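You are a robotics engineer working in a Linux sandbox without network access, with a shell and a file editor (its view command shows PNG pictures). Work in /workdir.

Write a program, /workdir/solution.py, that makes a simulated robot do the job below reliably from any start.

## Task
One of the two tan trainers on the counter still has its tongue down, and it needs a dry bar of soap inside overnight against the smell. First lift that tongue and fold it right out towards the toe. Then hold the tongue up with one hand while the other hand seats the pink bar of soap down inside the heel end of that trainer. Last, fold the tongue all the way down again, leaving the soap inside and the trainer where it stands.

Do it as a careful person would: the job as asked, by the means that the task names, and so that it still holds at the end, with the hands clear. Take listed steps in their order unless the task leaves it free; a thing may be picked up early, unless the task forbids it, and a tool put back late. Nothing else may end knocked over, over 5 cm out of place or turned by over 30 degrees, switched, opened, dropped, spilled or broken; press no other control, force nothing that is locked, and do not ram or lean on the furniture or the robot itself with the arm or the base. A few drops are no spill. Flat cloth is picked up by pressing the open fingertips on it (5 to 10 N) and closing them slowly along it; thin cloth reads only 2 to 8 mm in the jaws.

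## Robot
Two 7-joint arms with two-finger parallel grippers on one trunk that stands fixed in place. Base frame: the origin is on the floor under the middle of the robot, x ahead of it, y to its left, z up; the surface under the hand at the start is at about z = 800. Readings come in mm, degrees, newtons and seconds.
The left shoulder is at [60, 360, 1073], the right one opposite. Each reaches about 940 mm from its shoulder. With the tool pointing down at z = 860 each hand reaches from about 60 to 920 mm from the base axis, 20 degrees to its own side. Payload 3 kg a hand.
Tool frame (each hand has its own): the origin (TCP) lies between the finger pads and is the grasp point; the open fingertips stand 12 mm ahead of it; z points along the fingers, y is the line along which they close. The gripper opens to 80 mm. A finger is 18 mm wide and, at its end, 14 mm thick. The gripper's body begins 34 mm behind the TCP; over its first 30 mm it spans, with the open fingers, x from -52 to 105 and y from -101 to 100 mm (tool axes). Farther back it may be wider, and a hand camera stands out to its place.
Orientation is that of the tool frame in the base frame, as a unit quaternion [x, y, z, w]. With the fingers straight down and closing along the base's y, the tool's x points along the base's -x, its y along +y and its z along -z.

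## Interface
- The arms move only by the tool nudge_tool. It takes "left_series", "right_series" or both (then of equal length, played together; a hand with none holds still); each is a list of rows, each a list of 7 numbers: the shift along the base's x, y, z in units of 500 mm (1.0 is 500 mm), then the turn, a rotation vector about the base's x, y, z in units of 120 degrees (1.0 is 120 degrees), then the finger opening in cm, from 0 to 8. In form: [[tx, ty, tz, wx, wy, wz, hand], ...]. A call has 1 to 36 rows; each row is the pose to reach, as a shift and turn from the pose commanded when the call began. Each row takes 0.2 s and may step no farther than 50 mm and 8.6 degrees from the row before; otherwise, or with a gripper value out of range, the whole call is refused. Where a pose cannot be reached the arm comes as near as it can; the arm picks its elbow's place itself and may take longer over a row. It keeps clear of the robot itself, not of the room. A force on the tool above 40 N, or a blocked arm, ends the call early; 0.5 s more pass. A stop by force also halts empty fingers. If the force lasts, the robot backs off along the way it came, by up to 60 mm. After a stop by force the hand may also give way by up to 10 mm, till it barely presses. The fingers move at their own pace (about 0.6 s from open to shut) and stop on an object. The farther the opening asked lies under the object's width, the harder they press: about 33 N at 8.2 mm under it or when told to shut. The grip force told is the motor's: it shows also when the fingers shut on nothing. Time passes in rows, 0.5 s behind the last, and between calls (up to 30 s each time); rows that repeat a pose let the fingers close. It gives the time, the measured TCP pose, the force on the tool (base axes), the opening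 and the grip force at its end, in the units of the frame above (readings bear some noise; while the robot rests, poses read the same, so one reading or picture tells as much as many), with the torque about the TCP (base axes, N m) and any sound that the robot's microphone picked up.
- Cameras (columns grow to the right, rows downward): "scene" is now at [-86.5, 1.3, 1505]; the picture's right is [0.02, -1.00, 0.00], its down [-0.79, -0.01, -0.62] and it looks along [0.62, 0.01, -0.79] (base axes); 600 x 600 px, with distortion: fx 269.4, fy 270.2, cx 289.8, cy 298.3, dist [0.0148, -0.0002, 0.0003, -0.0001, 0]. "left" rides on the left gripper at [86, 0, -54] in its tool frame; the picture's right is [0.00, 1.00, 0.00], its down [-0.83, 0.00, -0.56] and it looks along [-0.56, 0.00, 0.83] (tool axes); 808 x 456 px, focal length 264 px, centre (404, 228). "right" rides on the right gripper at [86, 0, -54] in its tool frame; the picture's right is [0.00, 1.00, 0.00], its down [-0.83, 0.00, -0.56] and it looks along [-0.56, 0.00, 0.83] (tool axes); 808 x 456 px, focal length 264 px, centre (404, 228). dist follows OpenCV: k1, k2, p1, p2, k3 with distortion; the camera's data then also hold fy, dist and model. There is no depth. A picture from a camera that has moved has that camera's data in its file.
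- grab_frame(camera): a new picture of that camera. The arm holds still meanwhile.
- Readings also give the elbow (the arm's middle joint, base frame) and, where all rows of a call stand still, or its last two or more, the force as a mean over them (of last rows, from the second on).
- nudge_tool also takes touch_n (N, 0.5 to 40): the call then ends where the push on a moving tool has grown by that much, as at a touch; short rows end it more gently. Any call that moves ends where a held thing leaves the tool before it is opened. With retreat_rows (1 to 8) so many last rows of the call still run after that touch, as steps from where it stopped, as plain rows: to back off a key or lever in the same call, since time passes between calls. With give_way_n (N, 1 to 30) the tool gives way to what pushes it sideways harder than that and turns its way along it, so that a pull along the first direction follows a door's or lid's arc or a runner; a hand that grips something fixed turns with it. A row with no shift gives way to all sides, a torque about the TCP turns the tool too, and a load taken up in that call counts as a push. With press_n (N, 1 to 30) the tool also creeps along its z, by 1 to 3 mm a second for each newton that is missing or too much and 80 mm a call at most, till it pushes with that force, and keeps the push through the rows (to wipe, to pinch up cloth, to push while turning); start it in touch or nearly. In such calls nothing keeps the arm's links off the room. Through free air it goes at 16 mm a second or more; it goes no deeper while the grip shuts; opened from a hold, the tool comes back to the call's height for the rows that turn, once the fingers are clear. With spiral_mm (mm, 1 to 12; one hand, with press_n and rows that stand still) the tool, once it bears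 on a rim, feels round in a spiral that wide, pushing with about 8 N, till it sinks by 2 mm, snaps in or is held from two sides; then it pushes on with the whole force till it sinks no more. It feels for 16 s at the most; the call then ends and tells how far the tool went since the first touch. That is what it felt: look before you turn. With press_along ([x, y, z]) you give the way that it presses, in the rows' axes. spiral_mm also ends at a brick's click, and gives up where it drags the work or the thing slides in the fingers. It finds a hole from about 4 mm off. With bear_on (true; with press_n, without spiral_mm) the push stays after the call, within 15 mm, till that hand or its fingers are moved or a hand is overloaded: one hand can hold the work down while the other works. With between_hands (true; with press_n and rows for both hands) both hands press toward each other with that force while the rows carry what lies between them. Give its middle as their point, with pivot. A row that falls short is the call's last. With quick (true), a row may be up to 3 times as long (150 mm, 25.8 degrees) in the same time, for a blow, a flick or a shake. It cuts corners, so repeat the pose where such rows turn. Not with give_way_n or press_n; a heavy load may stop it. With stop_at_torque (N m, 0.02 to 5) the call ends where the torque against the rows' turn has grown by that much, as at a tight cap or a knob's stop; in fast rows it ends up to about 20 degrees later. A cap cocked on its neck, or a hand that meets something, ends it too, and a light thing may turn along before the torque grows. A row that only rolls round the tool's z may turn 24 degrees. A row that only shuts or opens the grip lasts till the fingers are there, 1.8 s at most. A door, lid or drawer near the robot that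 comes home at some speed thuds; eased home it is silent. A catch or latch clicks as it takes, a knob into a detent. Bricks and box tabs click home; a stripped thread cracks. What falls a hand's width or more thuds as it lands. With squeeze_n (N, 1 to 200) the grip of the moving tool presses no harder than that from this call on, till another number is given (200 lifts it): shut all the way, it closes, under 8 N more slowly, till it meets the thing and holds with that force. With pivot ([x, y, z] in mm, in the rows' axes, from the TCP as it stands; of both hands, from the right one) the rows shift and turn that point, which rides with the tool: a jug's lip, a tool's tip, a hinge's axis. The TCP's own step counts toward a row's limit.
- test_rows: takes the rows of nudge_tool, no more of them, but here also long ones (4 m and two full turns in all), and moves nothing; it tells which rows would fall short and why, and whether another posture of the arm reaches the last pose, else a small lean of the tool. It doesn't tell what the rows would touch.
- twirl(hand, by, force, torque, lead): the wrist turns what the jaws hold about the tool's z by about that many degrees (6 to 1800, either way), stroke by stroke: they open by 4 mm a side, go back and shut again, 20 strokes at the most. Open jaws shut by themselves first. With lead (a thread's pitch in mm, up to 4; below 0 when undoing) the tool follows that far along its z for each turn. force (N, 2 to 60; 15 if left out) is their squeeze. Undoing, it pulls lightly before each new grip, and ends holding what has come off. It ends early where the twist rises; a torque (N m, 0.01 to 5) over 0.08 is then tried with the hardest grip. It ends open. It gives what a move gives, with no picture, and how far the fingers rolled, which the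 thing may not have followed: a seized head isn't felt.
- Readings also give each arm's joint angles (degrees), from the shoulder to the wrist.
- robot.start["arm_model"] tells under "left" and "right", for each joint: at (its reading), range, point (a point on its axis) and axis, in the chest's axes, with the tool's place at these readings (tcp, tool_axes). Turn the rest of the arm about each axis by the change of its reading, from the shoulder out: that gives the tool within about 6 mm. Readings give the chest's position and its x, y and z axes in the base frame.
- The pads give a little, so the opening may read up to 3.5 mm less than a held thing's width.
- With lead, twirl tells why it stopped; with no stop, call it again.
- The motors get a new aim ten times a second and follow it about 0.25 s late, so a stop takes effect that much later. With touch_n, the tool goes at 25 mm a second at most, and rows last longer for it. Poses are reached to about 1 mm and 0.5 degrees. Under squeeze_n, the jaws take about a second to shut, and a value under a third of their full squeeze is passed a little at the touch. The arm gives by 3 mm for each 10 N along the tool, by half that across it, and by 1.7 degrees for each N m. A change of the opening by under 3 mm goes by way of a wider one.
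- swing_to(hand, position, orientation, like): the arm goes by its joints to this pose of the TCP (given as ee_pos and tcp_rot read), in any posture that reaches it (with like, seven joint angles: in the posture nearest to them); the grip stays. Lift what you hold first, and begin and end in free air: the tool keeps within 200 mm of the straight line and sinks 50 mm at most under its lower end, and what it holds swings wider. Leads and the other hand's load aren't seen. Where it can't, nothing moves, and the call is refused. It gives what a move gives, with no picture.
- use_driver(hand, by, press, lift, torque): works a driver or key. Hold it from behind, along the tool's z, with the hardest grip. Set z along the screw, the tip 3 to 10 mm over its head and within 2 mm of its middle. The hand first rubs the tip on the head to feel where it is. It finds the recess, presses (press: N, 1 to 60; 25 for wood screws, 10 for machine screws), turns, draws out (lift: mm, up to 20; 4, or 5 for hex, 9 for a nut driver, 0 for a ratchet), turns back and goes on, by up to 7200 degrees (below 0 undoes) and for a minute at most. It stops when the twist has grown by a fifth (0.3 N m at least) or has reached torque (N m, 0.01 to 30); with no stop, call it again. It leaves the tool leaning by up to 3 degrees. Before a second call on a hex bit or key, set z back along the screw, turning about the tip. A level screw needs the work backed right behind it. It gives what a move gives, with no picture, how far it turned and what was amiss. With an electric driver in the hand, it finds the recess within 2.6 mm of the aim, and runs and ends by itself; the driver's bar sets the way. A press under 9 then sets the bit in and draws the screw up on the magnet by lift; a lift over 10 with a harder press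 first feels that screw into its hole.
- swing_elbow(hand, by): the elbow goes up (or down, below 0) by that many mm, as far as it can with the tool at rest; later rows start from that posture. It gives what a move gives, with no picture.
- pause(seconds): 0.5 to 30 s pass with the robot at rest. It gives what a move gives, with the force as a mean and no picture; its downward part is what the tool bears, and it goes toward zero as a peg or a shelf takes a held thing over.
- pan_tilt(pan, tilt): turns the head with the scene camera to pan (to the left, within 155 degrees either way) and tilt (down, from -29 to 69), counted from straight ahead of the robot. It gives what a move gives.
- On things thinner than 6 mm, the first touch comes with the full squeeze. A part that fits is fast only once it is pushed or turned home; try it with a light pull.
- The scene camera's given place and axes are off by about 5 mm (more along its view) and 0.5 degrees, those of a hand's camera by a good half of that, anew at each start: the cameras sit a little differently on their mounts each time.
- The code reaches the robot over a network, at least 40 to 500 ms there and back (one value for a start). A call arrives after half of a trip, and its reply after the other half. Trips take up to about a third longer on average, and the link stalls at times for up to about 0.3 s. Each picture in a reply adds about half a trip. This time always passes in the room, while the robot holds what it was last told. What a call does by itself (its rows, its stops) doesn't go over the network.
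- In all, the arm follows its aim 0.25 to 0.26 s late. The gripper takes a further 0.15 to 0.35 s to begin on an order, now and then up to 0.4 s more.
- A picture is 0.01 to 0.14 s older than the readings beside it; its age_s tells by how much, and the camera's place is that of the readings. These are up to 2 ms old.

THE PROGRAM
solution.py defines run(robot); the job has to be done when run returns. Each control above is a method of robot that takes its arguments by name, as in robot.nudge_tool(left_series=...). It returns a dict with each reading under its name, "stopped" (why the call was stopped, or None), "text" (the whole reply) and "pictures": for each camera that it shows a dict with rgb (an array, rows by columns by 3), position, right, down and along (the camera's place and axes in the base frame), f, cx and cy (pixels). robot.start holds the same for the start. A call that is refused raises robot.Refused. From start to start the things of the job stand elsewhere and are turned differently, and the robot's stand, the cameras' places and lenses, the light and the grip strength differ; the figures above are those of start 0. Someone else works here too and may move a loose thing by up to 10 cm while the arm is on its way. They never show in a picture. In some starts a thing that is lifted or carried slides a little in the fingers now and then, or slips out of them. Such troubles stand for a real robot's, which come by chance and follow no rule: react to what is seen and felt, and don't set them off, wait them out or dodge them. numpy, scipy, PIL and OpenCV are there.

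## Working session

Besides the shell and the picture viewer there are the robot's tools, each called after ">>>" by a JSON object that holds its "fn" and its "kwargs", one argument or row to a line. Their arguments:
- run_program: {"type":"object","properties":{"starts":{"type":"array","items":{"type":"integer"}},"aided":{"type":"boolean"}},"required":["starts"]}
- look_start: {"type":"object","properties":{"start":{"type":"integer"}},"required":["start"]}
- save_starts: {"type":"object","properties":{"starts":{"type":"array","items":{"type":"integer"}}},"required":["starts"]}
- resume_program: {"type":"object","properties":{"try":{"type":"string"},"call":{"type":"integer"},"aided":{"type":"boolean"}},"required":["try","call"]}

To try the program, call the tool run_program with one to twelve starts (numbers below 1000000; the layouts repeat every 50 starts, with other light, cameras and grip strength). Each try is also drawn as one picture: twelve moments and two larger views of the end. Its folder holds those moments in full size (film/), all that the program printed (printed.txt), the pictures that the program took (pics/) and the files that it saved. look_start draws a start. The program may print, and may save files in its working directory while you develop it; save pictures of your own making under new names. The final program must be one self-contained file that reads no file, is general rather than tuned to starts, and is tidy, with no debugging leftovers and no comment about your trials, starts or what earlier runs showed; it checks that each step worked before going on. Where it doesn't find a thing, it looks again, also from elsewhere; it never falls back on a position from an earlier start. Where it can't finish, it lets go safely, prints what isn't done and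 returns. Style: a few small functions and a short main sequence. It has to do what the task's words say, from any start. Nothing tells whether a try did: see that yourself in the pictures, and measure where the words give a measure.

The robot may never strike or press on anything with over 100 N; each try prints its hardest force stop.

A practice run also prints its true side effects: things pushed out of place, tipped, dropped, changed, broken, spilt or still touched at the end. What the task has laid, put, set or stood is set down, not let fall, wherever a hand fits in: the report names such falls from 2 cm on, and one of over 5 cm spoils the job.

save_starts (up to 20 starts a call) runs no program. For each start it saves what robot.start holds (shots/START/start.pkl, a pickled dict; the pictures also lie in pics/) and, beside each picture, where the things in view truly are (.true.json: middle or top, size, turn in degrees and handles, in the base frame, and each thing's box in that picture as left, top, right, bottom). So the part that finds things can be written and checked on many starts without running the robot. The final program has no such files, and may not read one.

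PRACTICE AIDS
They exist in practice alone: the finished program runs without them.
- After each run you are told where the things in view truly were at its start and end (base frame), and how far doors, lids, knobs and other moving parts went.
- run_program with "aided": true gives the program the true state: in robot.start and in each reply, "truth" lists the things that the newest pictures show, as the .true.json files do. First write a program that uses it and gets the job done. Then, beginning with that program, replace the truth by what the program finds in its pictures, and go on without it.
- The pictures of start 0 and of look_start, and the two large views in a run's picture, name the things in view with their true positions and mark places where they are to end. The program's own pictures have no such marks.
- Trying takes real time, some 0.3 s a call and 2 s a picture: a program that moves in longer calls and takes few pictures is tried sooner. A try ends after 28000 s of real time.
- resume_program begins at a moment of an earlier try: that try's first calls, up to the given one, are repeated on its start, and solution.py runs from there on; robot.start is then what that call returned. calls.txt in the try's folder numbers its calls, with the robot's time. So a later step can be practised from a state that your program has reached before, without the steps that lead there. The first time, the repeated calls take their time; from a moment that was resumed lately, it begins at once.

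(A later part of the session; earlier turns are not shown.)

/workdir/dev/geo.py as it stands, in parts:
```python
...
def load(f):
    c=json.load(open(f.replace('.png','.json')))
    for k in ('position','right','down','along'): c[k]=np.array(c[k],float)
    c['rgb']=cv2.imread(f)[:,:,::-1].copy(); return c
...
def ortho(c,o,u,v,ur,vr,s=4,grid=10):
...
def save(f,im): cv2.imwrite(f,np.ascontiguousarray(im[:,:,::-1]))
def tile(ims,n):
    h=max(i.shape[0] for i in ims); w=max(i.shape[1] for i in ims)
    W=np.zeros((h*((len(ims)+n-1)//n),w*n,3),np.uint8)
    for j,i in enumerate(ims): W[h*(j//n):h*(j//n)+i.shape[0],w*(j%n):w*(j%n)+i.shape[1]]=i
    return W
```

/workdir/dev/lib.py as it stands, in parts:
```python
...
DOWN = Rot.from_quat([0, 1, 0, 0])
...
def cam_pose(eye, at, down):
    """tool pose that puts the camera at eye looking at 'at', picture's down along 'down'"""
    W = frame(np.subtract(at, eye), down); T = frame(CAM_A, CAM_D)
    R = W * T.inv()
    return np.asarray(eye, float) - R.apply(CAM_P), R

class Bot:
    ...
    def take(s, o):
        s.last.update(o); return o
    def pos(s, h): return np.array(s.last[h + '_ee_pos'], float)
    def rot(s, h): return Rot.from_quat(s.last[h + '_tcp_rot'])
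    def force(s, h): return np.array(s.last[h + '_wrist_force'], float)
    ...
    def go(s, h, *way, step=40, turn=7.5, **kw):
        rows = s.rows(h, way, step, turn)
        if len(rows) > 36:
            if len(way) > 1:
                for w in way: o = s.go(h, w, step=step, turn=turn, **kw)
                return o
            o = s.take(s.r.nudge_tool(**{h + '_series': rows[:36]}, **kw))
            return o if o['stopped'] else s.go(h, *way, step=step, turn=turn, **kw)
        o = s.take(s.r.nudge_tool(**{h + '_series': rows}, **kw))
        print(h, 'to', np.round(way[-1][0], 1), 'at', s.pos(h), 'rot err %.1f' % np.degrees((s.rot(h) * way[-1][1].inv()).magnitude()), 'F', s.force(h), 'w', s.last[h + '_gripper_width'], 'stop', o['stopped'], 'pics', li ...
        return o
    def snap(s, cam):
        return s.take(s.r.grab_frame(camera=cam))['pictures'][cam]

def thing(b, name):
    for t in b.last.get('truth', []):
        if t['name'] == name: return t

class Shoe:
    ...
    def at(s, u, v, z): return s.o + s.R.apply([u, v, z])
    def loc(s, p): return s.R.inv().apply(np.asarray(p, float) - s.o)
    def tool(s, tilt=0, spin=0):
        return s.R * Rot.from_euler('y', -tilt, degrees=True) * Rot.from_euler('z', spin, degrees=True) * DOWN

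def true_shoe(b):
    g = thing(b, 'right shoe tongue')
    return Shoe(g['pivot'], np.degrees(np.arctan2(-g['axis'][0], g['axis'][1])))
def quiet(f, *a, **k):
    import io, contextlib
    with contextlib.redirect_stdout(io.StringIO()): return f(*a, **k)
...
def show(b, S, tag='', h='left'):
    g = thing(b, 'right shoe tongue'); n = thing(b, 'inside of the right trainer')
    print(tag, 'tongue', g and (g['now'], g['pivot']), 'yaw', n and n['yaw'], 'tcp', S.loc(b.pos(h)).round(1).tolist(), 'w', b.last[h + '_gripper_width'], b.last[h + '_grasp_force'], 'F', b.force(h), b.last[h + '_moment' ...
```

>>> {"fn": "run_program", "kwargs": {
  "starts": [0],
  "aided": true
}}

```text
start 0: the program ran to its end; ended at 153 s after 94 calls; force stops 0; side effects: shoe right tongue is still touched; picture: runs/009_start0/film.png
truly, at the start (base frame, mm): right shoe tongue middle [652.0, 64.0, 904.0], turned to -0.0 degrees (shut 0.0, open 160.0); bar of soap middle [370.0, -86.0, 815.0], turned -7.0 degrees; inside of the right trainer top [645.0, 61.0, 836.0], turned 8.0 degrees; tile cleaner bottle trigger middle [847.0, -306.0, 1025.0], turned to -0.0 degrees (shut 0.0, open 20.0); toothbrush middle [688.0, 338.0, 863.0], turned 51.0 degrees; clear plastic box middle [697.0, 336.0, 830.0], turned -78.0 degrees; left tan trainer middle [661.0, 192.0, 861.0], turned 10.0 degrees; left shoe tongue middle [786.0, 214.0, 892.0], turned to 159.7 degrees (shut 0.0, open 160.0); clear lid middle [696.0, 341.0, 802.0], turned -78.0 degrees; spray head middle [819.0, 633.0, 1105.0], turned to 0.0 degrees (shut -25.0, open 30.0); dial middle [720.0, -350.0, 848.0], turned to 0.0 degrees (shut 0.0, open 355.0); dryer door middle [596.0, -606.0, 1022.0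], turned to 0.0 degrees (shut 0.0, open 115.0); tile cleaner bottle middle [860.0, -340.0, 935.0], turned -70.0 degrees; bottle cap middle [904.0, 126.0, 1028.0], turned -140.0 degrees; right tan trainer middle [644.0, 63.0, 861.0], turned 8.0 degrees; sponge middle [750.0, -265.0, 816.0]
truly, at the end (base frame, mm): right shoe tongue middle [771.0, 81.0, 892.0], turned to 160.0 degrees (shut 0.0, open 160.0); bar of soap middle [370.0, -86.0, 815.0], turned -7.0 degrees; inside of the right trainer top [646.0, 60.0, 836.0], turned 8.0 degrees; soft white brush middle [832.0, 72.0, 818.0], turned -122.0 degrees; shoe soap bottle middle [904.0, 126.0, 916.0], turned -140.0 degrees; left shoe tongue middle [786.0, 214.0, 892.0], turned to 159.7 degrees (shut 0.0, open 160.0); right tan trainer middle [645.0, 62.0, 861.0], turned 8.0 degrees; left tan trainer middle [661.0, 192.0, 861.0], turned 10.0 degrees; horsehair brush middle [914.0, 223.0, 819.0], turned -137.0 degrees; big water bottle middle [992.0, 167.0, 961.0], turned -125.0 degrees; yellow-green cloth middle [832.0, -108.0, 806.0]; white brush tray middle [968.0, -95.0, 823.0], turned 0.0 degrees; stiff black brush middle [990.0, -75.0, 821.0], turned -87.0 degrees; clear plastic box middle [697.0, 336.0, 830.0], turned -78.0 degrees; toothbrush middle [688.0, 338.0, 863.0], turned 51.0 degrees; clear lid middle [696.0, 341.0, 802.0], turned -78.0 degrees
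truly, parts that move: right shoe tongue turns from 0 (shut) to 160 (open) degrees: -0 at the start, -0 to 160 on the way, 160 at the end; tile cleaner bottle trigger turns from 0 (shut) to 20 (open) degrees: -0 at the start, -0 to -0 on the way, -0 at the end; left shoe tongue turns from 0 (shut) to 160 (open) degrees: 159.7 at the start, 159.7 to 159.7 on the way, 159.7 at the end; spray head turns from -25 (shut) to 30 (open) degrees: 0 at the start, 0 to 0 on the way, 0 at the end; dial turns from 0 (shut) to 355 (open) degrees: 0 at the start, 0 to 0 on the way, 0 at the end; dryer door turns from 0 (shut) to 115 (open) degrees: 0 at the start, 0 to 0 on the way, 0 at the end
87.2, 0.2, 917.1] w 66.7 4.7 F [-0.5  1.6  0.2] [-0.09, -0.01, 0.01] None
(-88, 902) tongue (0.8, [710.0, 73.0, 888.0]) yaw 8.0 tcp [-87.6, 0.3, 914.8] w 66.9 5.1 F [0.8 1.  3. ] [-0.06, -0.01, 0.04] None
(-94, 908) tongue (0.4, [710.0, 73.0, 888.0]) yaw 8.0 tcp [-93.8, 0.2, 920.9] w 66.8 4.2 F [ 0.9  0.8 -0.7] [-0.07, 0.0, -0.01] None
(-94, 905) tongue (0.1, [710.0, 73.0, 888.0]) yaw 8.0 tcp [-93.6, 0.2, 917.7] w 66.9 6.9 F [-0.7  0.8  0.9] [-0.07, 0.0, -0.11] None
(-94, 902) tongue (0.3, [710.0, 73.0, 888.0]) yaw 8.0 tcp [-93.8, -0.1, 914.2] w 68.1 4.0 F [-0.7  1.3  1. ] [-0.08, 0.03, -0.01] None
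lifted tongue (41.0, [709.0, 73.0, 888.0]) yaw 8.0 tcp [-39.4, -0.1, 959.9] w 66.4 4.4 F [-2.5  2.   3.2] [0.04, 0.03, -0.11] None
76 tongue (40.8, [709.0, 73.0, 888.0]) yaw 8.0 tcp [-42.6, 0.1, 954.5] w 66.7 4.5 F [-0.5 -1.5  0.3] [0.02, 0.03, 0.06] None
82 tongue (40.5, [709.0, 73.0, 888.0]) yaw 8.0 tcp [-46.8, -0.3, 959.0] w 67.5 4.0 F [ 0.  -1.1  0.5] [0.0, 0.01, -0.02] None
88 tongue (40.3, [709.0, 73.0, 888.0]) yaw 8.0 tcp [-50.0, -0.4, 963.2] w 66.8 5.7 F [0.6 1.3 0.5] [0.01, 0.01, 0.03] None
94 tongue (40.2, [709.0, 73.0, 888.0]) yaw 8.0 tcp [-53.0, -0.3, 967.4] w 67.1 3.5 F [-0.1 -0.3  1. ] [0.01, -0.04, 0.01] None
100 tongue (40.1, [709.0, 73.0, 888.0]) yaw 8.0 tcp [-57.1, -0.0, 973.1] w 67.2 3.8 F [-0.3 -0.7  0.4] [-0.02, 0.0, 0.01] None
106 tongue (39.8, [710.0, 73.0, 888.0]) yaw 8.0 tcp [-61.2, 0.1, 978.2] w 63.7 5.4 F [-0.2  0.9  0.2] [-0.05, -0.01, -0.01] None
112 tongue (35.4, [710.0, 73.0, 888.0]) yaw 8.0 tcp [-64.0, -0.5, 983.5] w 0.2 8.9 F [ 0.4 -0.8  0.6] [-0.01, -0.02, 0.0] None
60 tongue (60.5, [710.0, 74.0, 888.0]) yaw 9.0 tcp [-22.9, 0.6, 978.7] w 67.1 8.1 F [-0.5 -1.3  2.2] [-0.03, -0.06, 0.0] None
80 tongue (80.7, [710.0, 74.0, 887.0]) yaw 9.0 tcp [8.1, 0.8, 981.2] w 67.1 7.8 F [0.6 0.  2.6] [0.07, -0.01, -0.03] None
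100 tongue (100.9, [711.0, 73.0, 888.0]) yaw 9.0 tcp [38.2, 0.3, 973.1] w 67.1 7.8 F [1.5 2.6 4.2] [0.01, -0.02, -0.01] None
120 tongue (121.5, [711.0, 73.0, 888.0]) yaw 8.0 tcp [63.9, 0.0, 954.0] w 67.0 7.6 F [3.  2.6 2.7] [-0.01, -0.02, -0.05] None
140 tongue (140.7, [710.0, 72.0, 888.0]) yaw 8.0 tcp [79.6, -1.2, 928.9] w 66.6 6.8 F [3.5 0.6 1.4] [0.13, -0.03, 0.05] None
150 tongue (151.4, [711.0, 72.0, 888.0]) yaw 8.0 tcp [86.3, -0.9, 913.5] w 66.6 6.7 F [ 1.1 -1.  -0.2] [0.13, 0.0, 0.08] None
160 tongue (160.0, [711.0, 73.0, 887.0]) yaw 8.0 tcp [88.5, 0.1, 900.0] w 66.6 6.0 F [-0.2  0.   1.7] [-0.02, -0.02, -0.01] None
```

```bash
cd /workdir; head -22 $(ls -d runs/*|tail -1)/printed.txt | cut -c1-150
```

```text
(-82, 908) tongue (0.2, [710.0, 73.0, 888.0]) yaw 8.0 tcp [-81.8, 0.8, 919.6] w 67.0 4.7 F [-0.8 -0.8 -0.3] [0.05, -0.01, 0.0] None
(-82, 905) tongue (0.3, [710.0, 73.0, 888.0]) yaw 8.0 tcp [-82.0, 0.4, 917.3] w 66.6 5.6 F [-0.3  1.6 -0.9] [-0.08, 0.01, 0.0] None
(-82, 902) tongue (0.4, [710.0, 73.0, 888.0]) yaw 8.0 tcp [-82.3, 0.2, 914.5] w 67.1 6.3 F [ 1.5  1.  -0.1] [-0.15, -0.01, -0.03] None
(-88, 908) tongue (0.2, [710.0, 74.0, 888.0]) yaw 8.0 tcp [-87.6, 1.3, 920.6] w 67.0 4.1 F [ 0.2 -1.2 -0.2] [0.07, -0.01, 0.0] None
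(-88, 905) tongue (0.2, [710.0, 73.0, 888.0]) yaw 8.0 tcp [-87.2, 0.2, 917.1] w 66.7 4.7 F [-0.5  1.6  0.2] [-0.09, -0.01, 0.01] None
(-88, 902) tongue (0.8, [710.0, 73.0, 888.0]) yaw 8.0 tcp [-87.6, 0.3, 914.8] w 66.9 5.1 F [0.8 1.  3. ] [-0.06, -0.01, 0.04] None
(-94, 908) tongue (0.4, [710.0, 73.0, 888.0]) yaw 8.0 tcp [-93.8, 0.2, 920.9] w 66.8 4.2 F [ 0.9  0.8 -0.7] [-0.07, 0.0, -0.01] None
(-94, 905) tongue (0.1, [710.0, 73.0, 888.0]) yaw 8.0 tcp [-93.6, 0.2, 917.7] w 66.9 6.9 F [-0.7  0.8  0.9] [-0.07, 0.0, -0.11] None
(-94, 902) tongue (0.3, [710.0, 73.0, 888.0]) yaw 8.0 tcp [-93.8, -0.1, 914.2] w 68.1 4.0 F [-0.7  1.3  1. ] [-0.08, 0.03, -0.01] None
lifted tongue (41.0, [709.0, 73.0, 888.0]) yaw 8.0 tcp [-39.4, -0.1, 959.9] w 66.4 4.4 F [-2.5  2.   3.2] [0.04, 0.03, -0.11] None
76 tongue (40.8, [709.0, 73.0, 888.0]) yaw 8.0 tcp [-42.6, 0.1, 954.5] w 66.7 4.5 F [-0.5 -1.5  0.3] [0.02, 0.03, 0.06] None
82 tongue (40.5, [709.0, 73.0, 888.0]) yaw 8.0 tcp [-46.8, -0.3, 959.0] w 67.5 4.0 F [ 0.  -1.1  0.5] [0.0, 0.01, -0.02] None
88 tongue (40.3, [709.0, 73.0, 888.0]) yaw 8.0 tcp [-50.0, -0.4, 963.2] w 66.8 5.7 F [0.6 1.3 0.5] [0.01, 0.01, 0.03] None
94 tongue (40.2, [709.0, 73.0, 888.0]) yaw 8.0 tcp [-53.0, -0.3, 967.4] w 67.1 3.5 F [-0.1 -0.3  1. ] [0.01, -0.04, 0.01] None
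100 tongue (40.1, [709.0, 73.0, 888.0]) yaw 8.0 tcp [-57.1, -0.0, 973.1] w 67.2 3.8 F [-0.3 -0.7  0.4] [-0.02, 0.0, 0.01] None
106 tongue (39.8, [710.0, 73.0, 888.0]) yaw 8.0 tcp [-61.2, 0.1, 978.2] w 63.7 5.4 F [-0.2  0.9  0.2] [-0.05, -0.01, -0.01] None
112 tongue (35.4, [710.0, 73.0, 888.0]) yaw 8.0 tcp [-64.0, -0.5, 983.5] w 0.2 8.9 F [ 0.4 -0.8  0.6] [-0.01, -0.02, 0.0] None
60 tongue (60.5, [710.0, 74.0, 888.0]) yaw 9.0 tcp [-22.9, 0.6, 978.7] w 67.1 8.1 F [-0.5 -1.3  2.2] [-0.03, -0.06, 0.0] None
80 tongue (80.7, [710.0, 74.0, 887.0]) yaw 9.0 tcp [8.1, 0.8, 981.2] w 67.1 7.8 F [0.6 0.  2.6] [0.07, -0.01, -0.03] None
100 tongue (100.9, [711.0, 73.0, 888.0]) yaw 9.0 tcp [38.2, 0.3, 973.1] w 67.1 7.8 F [1.5 2.6 4.2] [0.01, -0.02, -0.01] None
120 tongue (121.5, [711.0, 73.0, 888.0]) yaw 8.0 tcp [63.9, 0.0, 954.0] w 67.0 7.6 F [3.  2.6 2.7] [-0.01, -0.02, -0.05] None
140 tongue (140.7, [710.0, 72.0, 888.0]) yaw 8.0 tcp [79.6, -1.2, 928.9] w 66.6 6.8 F [3.5 0.6 1.4] [0.13, -0.03, 0.05] None
```

```bash
cd /workdir
tail -3 runs/009_start0/calls.txt
cat >> dev/lib.py <<'E'
def polar(S, ang, r, e0, tilt, ahead):
    e = np.radians(e0 + ang); R = S.tool(tilt)
    return S.at(-r * np.cos(e), 0, 888 + r * np.sin(e)) - R.apply([0, 0, ahead]), R
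def pinch(b, sq=5, h='left'):
    quiet(b.go, h, (b.pos(h), b.rot(h), 0), squeeze_n=sq)
    b.take(b.r.pause(seconds=1))
E
cat > dev/e7.py <<'E'
def run(robot):
    b = Bot(robot); b.grip['left'] = 0
    S = true_shoe(b)
    R = S.tool(0)
    b.go('right', (S.at(-135, 0, 1050), R), (S.at(-135, 0, 960), R))
    b.snap('right')
    for g in (57, 48, 40, 30, 0):
        out = []
        for u in (-175, -160, -148, -136, -124, -110):
            S = true_shoe(b); R = S.tool(0)
            quiet(b.go, 'right', (S.at(u, 0, 945), R, g), (S.at(u, 0, 945), R, g))
            quiet(b.go, 'right', (S.at(u, 0, 940), R, g))
            o = quiet(b.go, 'right', (S.at(u, 0, 845), R, g), touch_n=3, step=5)
            l = S.loc(b.pos('right'))
            out.append('u%d:%.0f(%.0f)' % (u, l[2] - 12, b.force('right')[2]))
            quiet(b.go, 'right', (S.at(u, 0, 945), R, g))
        print('g', g, 'tip z', *out)
    show(b, S)
E
cat dev/lib.py dev/e7.py > solution.py
```

```text
92 152.5 s pause
93 152.6 s grab_frame
94 152.7 s grab_frame
```

>>> {"fn": "resume_program", "kwargs": {
  "try": "009_start0",
  "call": 94,
  "aided": true
}}

```text
start 0: the program crashed; ended at 945 s after 991 calls; force stops 0; side effects: shoe right tongue is still touched; picture: runs/010_start0/film.png
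truly, at the start (base frame, mm): right shoe tongue middle [652.0, 64.0, 904.0], turned to -0.0 degrees (shut 0.0, open 160.0); bar of soap middle [370.0, -86.0, 815.0], turned -7.0 degrees; inside of the right trainer top [645.0, 61.0, 836.0], turned 8.0 degrees; tile cleaner bottle trigger middle [847.0, -306.0, 1025.0], turned to -0.0 degrees (shut 0.0, open 20.0); toothbrush middle [688.0, 338.0, 863.0], turned 51.0 degrees; clear plastic box middle [697.0, 336.0, 830.0], turned -78.0 degrees; left tan trainer middle [661.0, 192.0, 861.0], turned 10.0 degrees; left shoe tongue middle [786.0, 214.0, 892.0], turned to 159.7 degrees (shut 0.0, open 160.0); clear lid middle [696.0, 341.0, 802.0], turned -78.0 degrees; spray head middle [819.0, 633.0, 1105.0], turned to 0.0 degrees (shut -25.0, open 30.0); dial middle [720.0, -350.0, 848.0], turned to 0.0 degrees (shut 0.0, open 355.0); dryer door middle [596.0, -606.0, 1022.0], turned to 0.0 degrees (shut 0.0, open 115.0); tile cleaner bottle middle [860.0, -340.0, 935.0], turned -70.0 degrees; bottle cap middle [904.0, 126.0, 1028.0], turned -140.0 degrees; right tan trainer middle [644.0, 63.0, 861.0], turned 8.0 degrees; sponge middle [750.0, -265.0, 816.0]
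truly, at the end (base frame, mm): right shoe tongue middle [770.0, 81.0, 892.0], turned to 160.0 degrees (shut 0.0, open 160.0); bar of soap middle [370.0, -86.0, 815.0], turned -7.0 degrees; inside of the right trainer top [645.0, 61.0, 836.0], turned 8.0 degrees; soft white brush middle [832.0, 72.0, 818.0], turned -122.0 degrees; shoe soap bottle middle [904.0, 126.0, 916.0], turned -140.0 degrees; left shoe tongue middle [786.0, 214.0, 892.0], turned to 159.7 degrees (shut 0.0, open 160.0); bottle cap middle [904.0, 126.0, 1028.0], turned -140.0 degrees; right tan trainer middle [644.0, 62.0, 861.0], turned 8.0 degrees; left tan trainer middle [661.0, 192.0, 861.0], turned 10.0 degrees; horsehair brush middle [914.0, 223.0, 819.0], turned -137.0 degrees; big water bottle middle [992.0, 167.0, 961.0], turned -125.0 degrees; yellow-green cloth middle [832.0, -108.0, 806.0]; white brush tray middle [968.0, -95.0, 823.0], turned 0.0 degrees; stiff black brush middle [990.0, -75.0, 821.0], turned -87.0 degrees; clear plastic box middle [697.0, 336.0, 830.0], turned -78.0 degrees; toothbrush middle [688.0, 338.0, 863.0], turned 51.0 degrees
truly, parts that move: right shoe tongue turns from 0 (shut) to 160 (open) degrees: -0 at the start, -0 to 160 on the way, 160 at the end; tile cleaner bottle trigger turns from 0 (shut) to 20 (open) degrees: -0 at the start, -0 to -0 on the way, -0 at the end; left shoe tongue turns from 0 (shut) to 160 (open) degrees: 159.7 at the start, 159.7 to 159.7 on the way, 159.7 at the end; spray head turns from -25 (shut) to 30 (open) degrees: 0 at the start, 0 to 0 on the way, 0 at the end; dial turns from 0 (shut) to 355 (open) degrees: 0 at the start, 0 to 0 on the way, 0 at the end; dryer door turns from 0 (shut) to 115 (open) degrees: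 0 at the start, 0 to 0 on the way, 0 at the end
n_code
  File "solution.py", line 101, in run
    o = quiet(b.go, 'right', (S.at(u, 0, 845), R, g), touch_n=3, step=5)
  File "solution.py", line 75, in quiet
    with contextlib.redirect_stdout(io.StringIO()): return f(*a, **k)
                                                           ~^^^^^^^^^
  File "solution.py", line 51, in go
    return o if o['stopped'] else s.go(h, *way, step=step, turn=turn, **kw)
                                  ~~~~^^^^^^^^^^^^^^^^^^^^^^^^^^^^^^^^^^^^^
  File "solution.py", line 51, in go
    return o if o['stopped'] else s.go(h, *way, step=step, turn=turn, **kw)
                                  ~~~~^^^^^^^^^^^^^^^^^^^^^^^^^^^^^^^^^^^^^
  File "solution.py", line 51, in go
    return o if o['stopped'] else s.go(h, *way, step=step, turn=turn, **kw)
                                  ~~~~^^^^^^^^^^^^^^^^^^^^^^^^^^^^^^^^^^^^^
  [Previous line repeated 984 more times]
  File "solution.py", line 50, in go
    o = s.take(s.r.nudge_tool(**{h + '_series': rows[:36]}, **kw))
               ~~~~~~~~~~~~~~^^^^^^^^^^^^^^^^^^^^^^^^^^^^^^^^^^^^
    ~~~~~~~~~^^^^^^^^^^^^^^^^^^^^^^^^^^^^^^^^^^^^^^^^^^^^^^^^^^^^^^^^^^^^^^^^^^^^^^^^^^^^^^^^^^^^
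    for chunk in iterable:
                 ^^^^^^^^
    yield from _iterencode_dict(o, _current_indent_level)
    yield from chunks
    yield from chunks
    yield from chunks
    yield buf + _floatstr(value)
                ~~~~~~~~~^^^^^^^
RecursionError: maximum recursion depth exceeded
```

```bash
cd /workdir; head -8 runs/010_start0/printed.txt | cut -c1-250; sed -n 92,106p runs/010_start0/calls.txt
```

```text
right to [576.3  53.1 960. ] at [ 540.3  -48.2 1079.4] rot err 2.4 F [0.7 0.2 0.5] w 79.9 stop None pics []
Traceback (most recent call last):
  File "solution.py", line 101, in run
    o = quiet(b.go, 'right', (S.at(u, 0, 845), R, g), touch_n=3, step=5)
92 150.8 s pause
93 150.9 s grab_frame
94 150.9 s grab_frame
95 153.4 s nudge_tool
96 153.4 s grab_frame
97 154.8 s nudge_tool
98 155.6 s nudge_tool
99 156.4 s nudge_tool
100 157.2 s nudge_tool
101 158.0 s nudge_tool
102 158.8 s nudge_tool
103 159.6 s nudge_tool
104 160.4 s nudge_tool
105 161.2 s nudge_tool
106 162.0 s nudge_tool
```

```bash
cd /workdir; ls runs/010_start0/pics runs/009_start0/pics | tail -12; python3 -c "
import sys; sys.path.insert(0,'dev')
from geo import *
a=cv2.imread('runs/010_start0/film/'+sorted(__import__('os').listdir('runs/010_start0/film'))[-1])[:,:,::-1]
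print(a.shape)
b=load(sorted(glob.glob('runs/010_start0/pics/*right.png'))[-1])['rgb']
c=load(sorted(glob.glob('runs/009_start0/pics/*left.png'))[-1])['rgb']
d=load(sorted(glob.glob('runs/009_start0/pics/*scene.png'))[-1])['rgb']
save('dev/m.png',tile([cv2.resize(a[:340,:600],None,fx=1.34,fy=1.34),cv2.resize(d[:340],None,fx=1.34,fy=1.34),b,c],2))"
```

```text
000_scene.json
000_scene.png
116_left.json
116_left.png
118_scene.json
118_scene.png

runs/010_start0/pics:
119_scene.json
119_scene.png
121_right.json
121_right.png
(400, 640, 3)
```

View /workdir/dev/m.png

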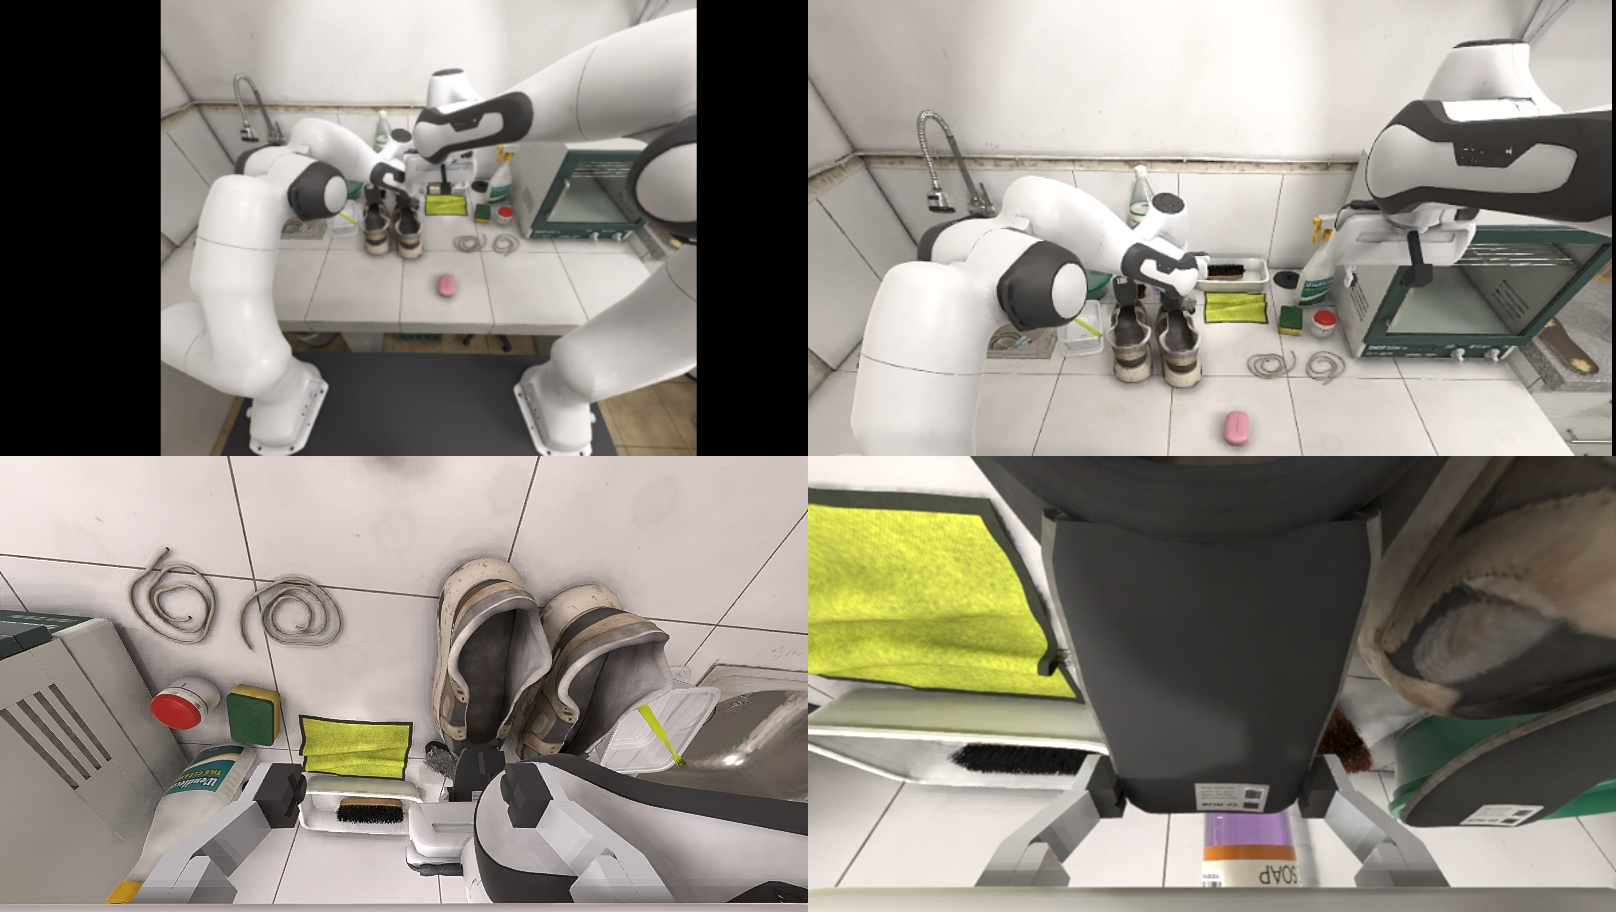

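```bash
cd /workdir; python3 - <<'E'
s=open('dev/lib.py').read()
a=s.index("        if len(rows) > 36:"); b=s.index("        o = s.take(s.r.nudge_tool(**{h + '_series': rows}, **kw))")
s=s[:a]+"""        if len(rows) > 36:
            if len(way) > 1:
                for w in way: o = s.go(h, w, step=step, turn=turn, **kw)
                return o
            rows = rows[:36]; print('CUT')
"""+s[b:]
open('dev/lib.py','w').write(s)
s=open('dev/e7.py').read()
s=s.replace("    R = S.tool(0)\n    b.go('right', (S.at(-135, 0, 1050)","""    R = S.tool(0)
    p, L = b.pos('left'), b.rot('left')
    b.go('left', (p, L, 80)); b.go('left', (p + [-40, 0, 110], L), ([500, 400, 1150], DOWN))
    b.go('right', (S.at(-135, 0, 1050)""")
open('dev/e7.py','w').write(s)
E
cat dev/lib.py dev/e7.py > solution.py
```

```text
(no output)
```

>>> {"fn": "resume_program", "kwargs": {
  "try": "009_start0",
  "call": 94,
  "aided": true
}}

```text
start 0: the program ran to its end; ended at 308 s after 124 calls; force stops 0; side effects: none; picture: runs/011_start0/film.png
truly, at the start (base frame, mm): right shoe tongue middle [652.0, 64.0, 904.0], turned to -0.0 degrees (shut 0.0, open 160.0); bar of soap middle [370.0, -86.0, 815.0], turned -7.0 degrees; inside of the right trainer top [645.0, 61.0, 836.0], turned 8.0 degrees; tile cleaner bottle trigger middle [847.0, -306.0, 1025.0], turned to -0.0 degrees (shut 0.0, open 20.0); toothbrush middle [688.0, 338.0, 863.0], turned 51.0 degrees; clear plastic box middle [697.0, 336.0, 830.0], turned -78.0 degrees; left tan trainer middle [661.0, 192.0, 861.0], turned 10.0 degrees; left shoe tongue middle [786.0, 214.0, 892.0], turned to 159.7 degrees (shut 0.0, open 160.0); clear lid middle [696.0, 341.0, 802.0], turned -78.0 degrees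; spray head middle [819.0, 633.0, 1105.0], turned to 0.0 degrees (shut -25.0, open 30.0); dial middle [720.0, -350.0, 848.0], turned to 0.0 degrees (shut 0.0, open 355.0); dryer door middle [596.0, -606.0, 1022.0], turned to 0.0 degrees (shut 0.0, open 115.0); tile cleaner bottle middle [860.0, -340.0, 935.0], turned -70.0 degrees; bottle cap middle [904.0, 126.0, 1028.0], turned -140.0 degrees; right tan trainer middle [644.0, 63.0, 861.0], turned 8.0 degrees; sponge middle [750.0, -265.0, 816.0]
truly, at the end (base frame, mm): right shoe tongue middle [770.0, 80.0, 892.0], turned to 160.0 degrees (shut 0.0, open 160.0); bar of soap middle [370.0, -86.0, 815.0], turned -7.0 degrees; inside of the right trainer top [645.0, 61.0, 836.0], turned 8.0 degrees; right tan trainer middle [644.0, 62.0, 861.0], turned 8.0 degrees; left tan trainer middle [661.0, 192.0, 861.0], turned 10.0 degrees; left shoe tongue middle [786.0, 214.0, 892.0], turned to 159.8 degrees (shut 0.0, open 160.0); soft white brush middle [832.0, 72.0, 818.0], turned -122.0 degrees; shoelace middle [583.0, -191.0, 802.0]; toothbrush middle [688.0, 338.0, 863.0], turned 51.0 degrees; shoe soap bottle middle [904.0, 126.0, 916.0], turned -140.0 degrees; yellow-green cloth middle [832.0, -108.0, 806.0]; clear plastic box middle [697.0, 336.0, 830.0], turned -78.0 degrees; clear lid middle [696.0, 341.0, 802.0], turned -78.0 degrees; horsehair brush middle [914.0, 223.0, 819.0], turned -137.0 degrees; sponge middle [750.0, -265.0, 816.0]; big water bottle middle [992.0, 167.0, 961.0], turned -125.0 degrees
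truly, parts that move: right shoe tongue turns from 0 (shut) to 160 (open) degrees: -0 at the start, -0 to 160 on the way, 160 at the end; tile cleaner bottle trigger turns from 0 (shut) to 20 (open) degrees: -0 at the start, -0 to -0 on the way, -0 at the end; left shoe tongue turns from 0 (shut) to 160 (open) degrees: 159.7 at the start, 159.7 to 159.8 on the way, 159.8 at the end; spray head turns from -25 (shut) to 30 (open) degrees: 0 at the start, 0 to 0 on the way, 0 at the end; dial turns from 0 (shut) to 355 (open) degrees: 0 at the start, 0 to 0 on the way, 0 at the end; dryer door turns from 0 (shut) to 115 (open) degrees: 0 at the start, 0 to 0 on the way, 0 at the end
left to [798.   84.7 900.2] at [798.   84.4 898. ] rot err 0.0 F [0.1 0.5 1.3] w 79.6 stop None pics []
left to [ 500  400 1150] at [ 499.   400.1 1151.5] rot err 0.7 F [ 0.   0.  -0.8] w 79.6 stop None pics []
right to [576.3  53.1 960. ] at [576.7  52.6 960.3] rot err 0.3 F [-1.4 -0.1  0.8] w 79.9 stop None pics []
g 57 tip z u-175:908(-0) u-160:902(-0) u-148:906(0) u-136:908(1) u-124:909(-0) u-110:908(0)
g 48 tip z u-175:908(1) u-160:903(-0) u-148:906(0) u-136:908(0) u-124:908(0) u-110:908(1)
g 40 tip z u-175:909(0) u-160:902(-0) u-148:901(-0) u-136:905(1) u-124:908(1) u-110:908(0)
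g 30 tip z u-175:908(-1) u-160:903(0) u-148:875(0) u-136:878(0) u-124:906(0) u-110:907(0)
g 0 tip z u-175:887(0) u-160:862(1) u-148:862(1) u-136:862(1) u-124:862(1) u-110:868(0)
 tongue (160.0, [710.0, 72.0, 888.0]) yaw 8.0 tcp [-166.7, 352.8, 1151.5] w 79.6 0.1 F [ 0.3 -0.1  0.1] [-0.02, -0.03, 0.01] None
```

```bash
cd /workdir
cat > dev/e8.py <<'E'
def run(robot):
    b = Bot(robot)
    s = thing(b, 'bar of soap'); P = Shoe(s['centre'], s['yaw'])
    R = P.tool(0)
    quiet(b.go, 'right', (P.at(0, 0, 1000), R), (P.at(0, 0, 880), R))
    b.snap('right')
    for d, z in [(0, 816), (0, 833), (0, 837), (0, 840), (25, 816), (32, 816), (38, 816), (44, 816), (48, 816)]:
        s = thing(b, 'bar of soap'); P = Shoe(s['centre'], s['yaw'])
        p = P.at(d, 0, z)
        quiet(b.go, 'right', (p, R, 80), (p, R, 80), touch_n=4)
        pinch(b, 3, 'right'); print(d, z, P.loc(b.pos('right')).round(1).tolist(), b.last['right_gripper_width'], thing(b, 'bar of soap'))
        quiet(b.go, 'right', (p, R, 80))
    s = thing(b, 'bar of soap'); P = Shoe(s['centre'], s['yaw']); R = P.tool(0)
    p = P.at(0, 0, 818)
    quiet(b.go, 'right', (p, R, 80), (p, R, 80), touch_n=4)
    pinch(b, 20, 'right')
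    b.take(robot.pause(seconds=1)); f0 = b.force('right')
    Q = np.array([480., -70, 1050])
    b.go('right', (p + [0, 0, 80], R)); b.take(robot.pause(seconds=3)); print('weight', b.force('right'), f0)
    b.go('right', (Q, DOWN))
    p, R = cam_pose([480, 150, 1035], [480, -70, 1035], [0, 0, 1])
    quiet(b.go, 'left', (p + [0, 150, 0], R))
    b.go('left', (p, R))
    for a in (0, 90):
        Rr = Rot.from_euler('z', a, degrees=True) * DOWN
        quiet(b.go, 'right', (Q, Rr)); b.snap('left'); b.snap('right'); print(thing(b, 'bar of soap'))
E
cat dev/lib.py dev/e8.py > solution.py
```

```text
(no output)
```

>>> {"fn": "run_program", "kwargs": {
  "starts": [0],
  "aided": true
}}

```text
start 0: the program ran to its end; ended at 108 s after 53 calls; force stops 1, the hardest at 40 N; side effects: soap bar is still touched; picture: runs/012_start0/film.png
truly, at the start (base frame, mm): right shoe tongue middle [652.0, 64.0, 904.0], turned to -0.0 degrees (shut 0.0, open 160.0); bar of soap middle [370.0, -86.0, 815.0], turned -7.0 degrees; inside of the right trainer top [645.0, 61.0, 836.0], turned 8.0 degrees; tile cleaner bottle trigger middle [847.0, -306.0, 1025.0], turned to -0.0 degrees (shut 0.0, open 20.0); toothbrush middle [688.0, 338.0, 863.0], turned 51.0 degrees; clear plastic box middle [697.0, 336.0, 830.0], turned -78.0 degrees; left tan trainer middle [661.0, 192.0, 861.0], turned 10.0 degrees; left shoe tongue middle [786.0, 214.0, 892.0], turned to 159.7 degrees (shut 0.0, open 160.0); clear lid middle [696.0, 341.0, 802.0], turned -78.0 degrees; spray head middle [819.0, 633.0, 1105.0], turned to 0.0 degrees (shut -25.0, open 30.0); dial middle [720.0, -350.0, 848.0], turned to 0.0 degrees (shut 0.0, open 355.0); dryer door middle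 [596.0, -606.0, 1022.0], turned to 0.0 degrees (shut 0.0, open 115.0); tile cleaner bottle middle [860.0, -340.0, 935.0], turned -70.0 degrees; bottle cap middle [904.0, 126.0, 1028.0], turned -140.0 degrees; right tan trainer middle [644.0, 63.0, 861.0], turned 8.0 degrees; sponge middle [750.0, -265.0, 816.0]
truly, at the end (base frame, mm): right shoe tongue middle [652.0, 64.0, 904.0], turned to -0.0 degrees (shut 0.0, open 160.0); bar of soap middle [481.0, -87.0, 1047.0], turned 93.0 degrees; inside of the right trainer top [645.0, 61.0, 836.0], turned 8.0 degrees; right tan trainer middle [644.0, 63.0, 861.0], turned 8.0 degrees; shoelace middle [583.0, -191.0, 802.0]; left tan trainer middle [661.0, 192.0, 861.0], turned 10.0 degrees; shoelace middle [582.0, -336.0, 802.0]; left shoe tongue middle [786.0, 214.0, 892.0], turned to 159.7 degrees (shut 0.0, open 160.0); sponge middle [750.0, -265.0, 816.0]; toothbrush middle [688.0, 338.0, 863.0], turned 51.0 degrees; dial middle [720.0, -350.0, 848.0], turned to 0.0 degrees (shut 0.0, open 355.0); yellow-green cloth middle [832.0, -108.0, 806.0]; bottle cap middle [904.0, 126.0, 1028.0], turned -140.0 degrees; kitchen timer middle [720.0, -350.0, 817.0], turned -100.0 degrees; clear plastic box middle [697.0, 336.0, 830.0], turned -78.0 degrees; tile cleaner bottle trigger middle [847.0, -306.0, 1025.0], turned to -0.0 degrees (shut 0.0, open 20.0)
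truly, parts that move: right shoe tongue turns from 0 (shut) to 160 (open) degrees: -0 at the start, -0 to -0 on the way, -0 at the end; tile cleaner bottle trigger turns from 0 (shut) to 20 (open) degrees: -0 at the start, -0 to -0 on the way, -0 at the end; left shoe tongue turns from 0 (shut) to 160 (open) degrees: 159.7 at the start, 159.7 to 159.7 on the way, 159.7 at the end; spray head turns from -25 (shut) to 30 (open) degrees: 0 at the start, 0 to 0 on the way, 0 at the end; dial turns from 0 (shut) to 355 (open) degrees: 0 at the start, 0 to 0 on the way, 0 at the end; dryer door turns from 0 (shut) to 115 (open) degrees: 0 at the start, 0 to 0 on the way, 0 at the end
0 816 [-0.1, -0.4, 815.3] 56.1 {'name': 'bar of soap', 'centre': [370.0, -86.0, 815.0], 'size': [87.0, 57.0, 30.0], 'yaw': -7.0, 'tilt': 0, 'foot_top_z': [800.0, 830.0]}
0 833 [0.7, -0.1, 833.7] 53.2 {'name': 'bar of soap', 'centre': [370.0, -85.0, 815.0], 'size': [87.0, 57.0, 30.0], 'yaw': -6.0, 'tilt': 1, 'foot_top_z': [800.0, 830.0]}
0 837 [0.8, 0.1, 839.6] 33.6 {'name': 'bar of soap', 'centre': [371.0, -80.0, 815.0], 'size': [87.0, 57.0, 30.0], 'yaw': -7.0, 'tilt': 0, 'foot_top_z': [800.0, 830.0]}
0 840 [-0.2, 0.9, 841.9] 0.0 {'name': 'bar of soap', 'centre': [372.0, -77.0, 815.0], 'size': [87.0, 57.0, 30.0], 'yaw': -6.0, 'tilt': 11, 'foot_top_z': [795.0, 835.0]}
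25 816 [24.7, 1.6, 815.7] 55.2 {'name': 'bar of soap', 'centre': [372.0, -73.0, 815.0], 'size': [87.0, 57.0, 30.0], 'yaw': -4.0, 'tilt': 0, 'foot_top_z': [800.0, 830.0]}
32 816 [31.8, -0.2, 816.1] 54.3 {'name': 'bar of soap', 'centre': [372.0, -73.0, 815.0], 'size': [87.0, 57.0, 30.0], 'yaw': -3.0, 'tilt': 0, 'foot_top_z': [800.0, 830.0]}
38 816 [39.0, -0.1, 815.4] 0.0 {'name': 'bar of soap', 'centre': [358.0, -71.0, 815.0], 'size': [87.0, 57.0, 30.0], 'yaw': 14.0, 'tilt': 0, 'foot_top_z': [800.0, 830.0]}
44 816 [44.7, -0.7, 816.1] 0.0 {'name': 'bar of soap', 'centre': [350.0, -63.0, 815.0], 'size': [87.0, 57.0, 30.0], 'yaw': 35.0, 'tilt': 0, 'foot_top_z': [800.0, 830.0]}
48 816 [47.2, 0.2, 815.4] 0.0 {'name': 'bar of soap', 'centre': [343.0, -53.0, 815.0], 'size': [87.0, 57.0, 30.0], 'yaw': 62.0, 'tilt': 0, 'foot_top_z': [800.0, 830.0]}
right to [343. -53. 898.] at [342.8 -53.2 898.9] rot err 0.4 F [ 0.   0.7 -0.4] w 53.6 stop None pics []
weight [-0.1  0.  -1.3] [-0.5  0.2  0.4]
right to [ 480.  -70. 1050.] at [ 481.3  -70.  1049. ] rot err 0.5 F [ 1.6 -0.2 -2. ] w 53.6 stop None pics []
left to [ 480.    56.9 1075.6] at [ 478.8   57.6 1075.4] rot err 0.2 F [-0.4  0.6  0.5] w 79.9 stop None pics []
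{'name': 'bar of soap', 'centre': [463.0, -70.0, 1046.0], 'size': [87.0, 57.0, 30.0], 'yaw': 3.0, 'tilt': 5, 'foot_top_z': [1029.0, 1064.0]}
{'name': 'bar of soap', 'centre': [481.0, -88.0, 1047.0], 'size': [87.0, 57.0, 30.0], 'yaw': 93.0, 'tilt': 6, 'foot_top_z': [1029.0, 1065.0]}
```

```bash
cd /workdir; r=$(ls -d runs/*|tail -1); head -9 $r/printed.txt | cut -c1-150; python3 -c "
import sys; sys.path.insert(0,'dev')
from geo import *
fs=sorted(glob.glob('$r/pics/*left.png'))[1:]
ims=[ortho(load(f),[480,-70,1050],[-1,0,0],[0,0,1],(-65,65),(-45,45),4) for f in fs]
fs=sorted(glob.glob('$r/pics/*right.png'))[1:]
ims.append(ortho(load(fs[0]),[370,-86,815],[.9925,-.122,0],[.122,.9925,0],(-65,65),(-45,45),4))
ims.append(cv2.resize(load(fs[1])['rgb'],None,fx=.64,fy=.64))
save('dev/m.png',tile(ims,2))"
```

```text
0 816 [-0.1, -0.4, 815.3] 56.1 {'name': 'bar of soap', 'centre': [370.0, -86.0, 815.0], 'size': [87.0, 57.0, 30.0], 'yaw': -7.0, 'tilt': 0, 'foot_top_
0 833 [0.7, -0.1, 833.7] 53.2 {'name': 'bar of soap', 'centre': [370.0, -85.0, 815.0], 'size': [87.0, 57.0, 30.0], 'yaw': -6.0, 'tilt': 1, 'foot_top_z
0 837 [0.8, 0.1, 839.6] 33.6 {'name': 'bar of soap', 'centre': [371.0, -80.0, 815.0], 'size': [87.0, 57.0, 30.0], 'yaw': -7.0, 'tilt': 0, 'foot_top_z'
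0 840 [-0.2, 0.9, 841.9] 0.0 {'name': 'bar of soap', 'centre': [372.0, -77.0, 815.0], 'size': [87.0, 57.0, 30.0], 'yaw': -6.0, 'tilt': 11, 'foot_top_z
25 816 [24.7, 1.6, 815.7] 55.2 {'name': 'bar of soap', 'centre': [372.0, -73.0, 815.0], 'size': [87.0, 57.0, 30.0], 'yaw': -4.0, 'tilt': 0, 'foot_top_
32 816 [31.8, -0.2, 816.1] 54.3 {'name': 'bar of soap', 'centre': [372.0, -73.0, 815.0], 'size': [87.0, 57.0, 30.0], 'yaw': -3.0, 'tilt': 0, 'foot_top
38 816 [39.0, -0.1, 815.4] 0.0 {'name': 'bar of soap', 'centre': [358.0, -71.0, 815.0], 'size': [87.0, 57.0, 30.0], 'yaw': 14.0, 'tilt': 0, 'foot_top_
44 816 [44.7, -0.7, 816.1] 0.0 {'name': 'bar of soap', 'centre': [350.0, -63.0, 815.0], 'size': [87.0, 57.0, 30.0], 'yaw': 35.0, 'tilt': 0, 'foot_top_
48 816 [47.2, 0.2, 815.4] 0.0 {'name': 'bar of soap', 'centre': [343.0, -53.0, 815.0], 'size': [87.0, 57.0, 30.0], 'yaw': 62.0, 'tilt': 0, 'foot_top_z
```

View /workdir/dev/m.png

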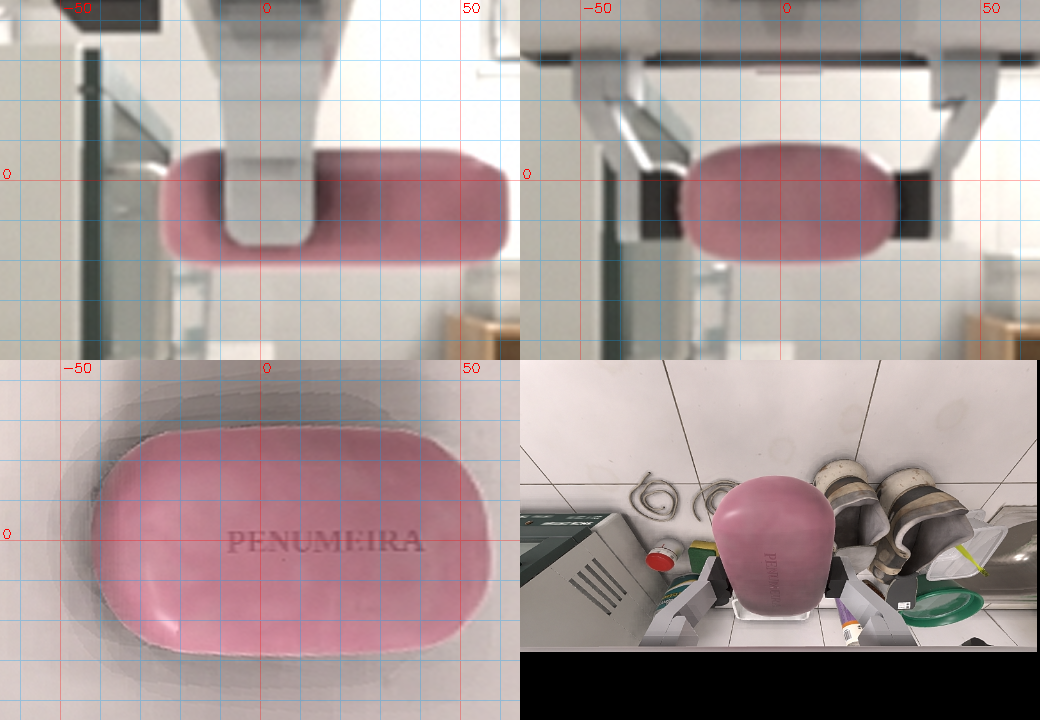

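```bash
cd /workdir; head -6 runs/011_start0/calls.txt; cat >> dev/lib.py <<'E'
def soap_state(b, S, tag=''):
    s = thing(b, 'bar of soap')
    print(tag, 'soap', s and (S.loc(s['centre']).round().tolist(), 'yaw', s['yaw'], 'tilt', s['tilt'], s['foot_top_z']), 'tcp', S.loc(b.pos('right')).round(1).tolist(), 'w', b.last['right_gripper_width'], 'F', b.force('right').tolist(), (b.last['stopped'] or '')[:20])
E
cat > dev/e9.py <<'E'
PHI, ALPHA, D, U = -30, 65, 26, -136
def run(robot):
    b = Bot(robot); b.grip['left'] = 0
    S = true_shoe(b)
    p, L = b.pos('left'), b.rot('left')
    quiet(b.go, 'left', (p, L, 80)); quiet(b.go, 'left', (p + [-40, 0, 110], L), ([500, 400, 1150], DOWN))
    s = thing(b, 'bar of soap'); P = Shoe(s['centre'], s['yaw']); R = P.tool(PHI)
    p = P.at(D, 0, 815) - R.apply([0, 0, 4])
    quiet(b.go, 'right', (p + [0, 0, 150], R), (p + [0, 0, 40], R))
    quiet(b.go, 'right', (p, R), touch_n=4)
    pinch(b, 25, 'right'); soap_state(b, S)
    quiet(b.go, 'right', (p + [0, 0, 200], R))
    R = S.tool(PHI + ALPHA)
    quiet(b.go, 'right', (S.at(U, 0, 1030), R)); quiet(b.go, 'right', (S.at(U, 0, 990), R)); soap_state(b, S)
    quiet(b.go, 'right', (S.at(U, 0, 900), R), touch_n=4, step=5); soap_state(b, S, 'down')
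    b.snap('right')
    quiet(b.go, 'right', (b.pos('right') + [0, 0, 1], R, 66)); b.take(robot.pause(seconds=1.5)); soap_state(b, S, 'released')
    quiet(b.go, 'right', (S.at(-100, 0, 1010), S.tool(0), 80)); b.snap('right'); soap_state(b, S)
E
cat dev/lib.py dev/e9.py > solution.py
```

```text
1 1.7 s nudge_tool
2 4.5 s nudge_tool
3 5.3 s nudge_tool
4 6.7 s nudge_tool
5 9.2 s nudge_tool
6 10.8 s pause
```

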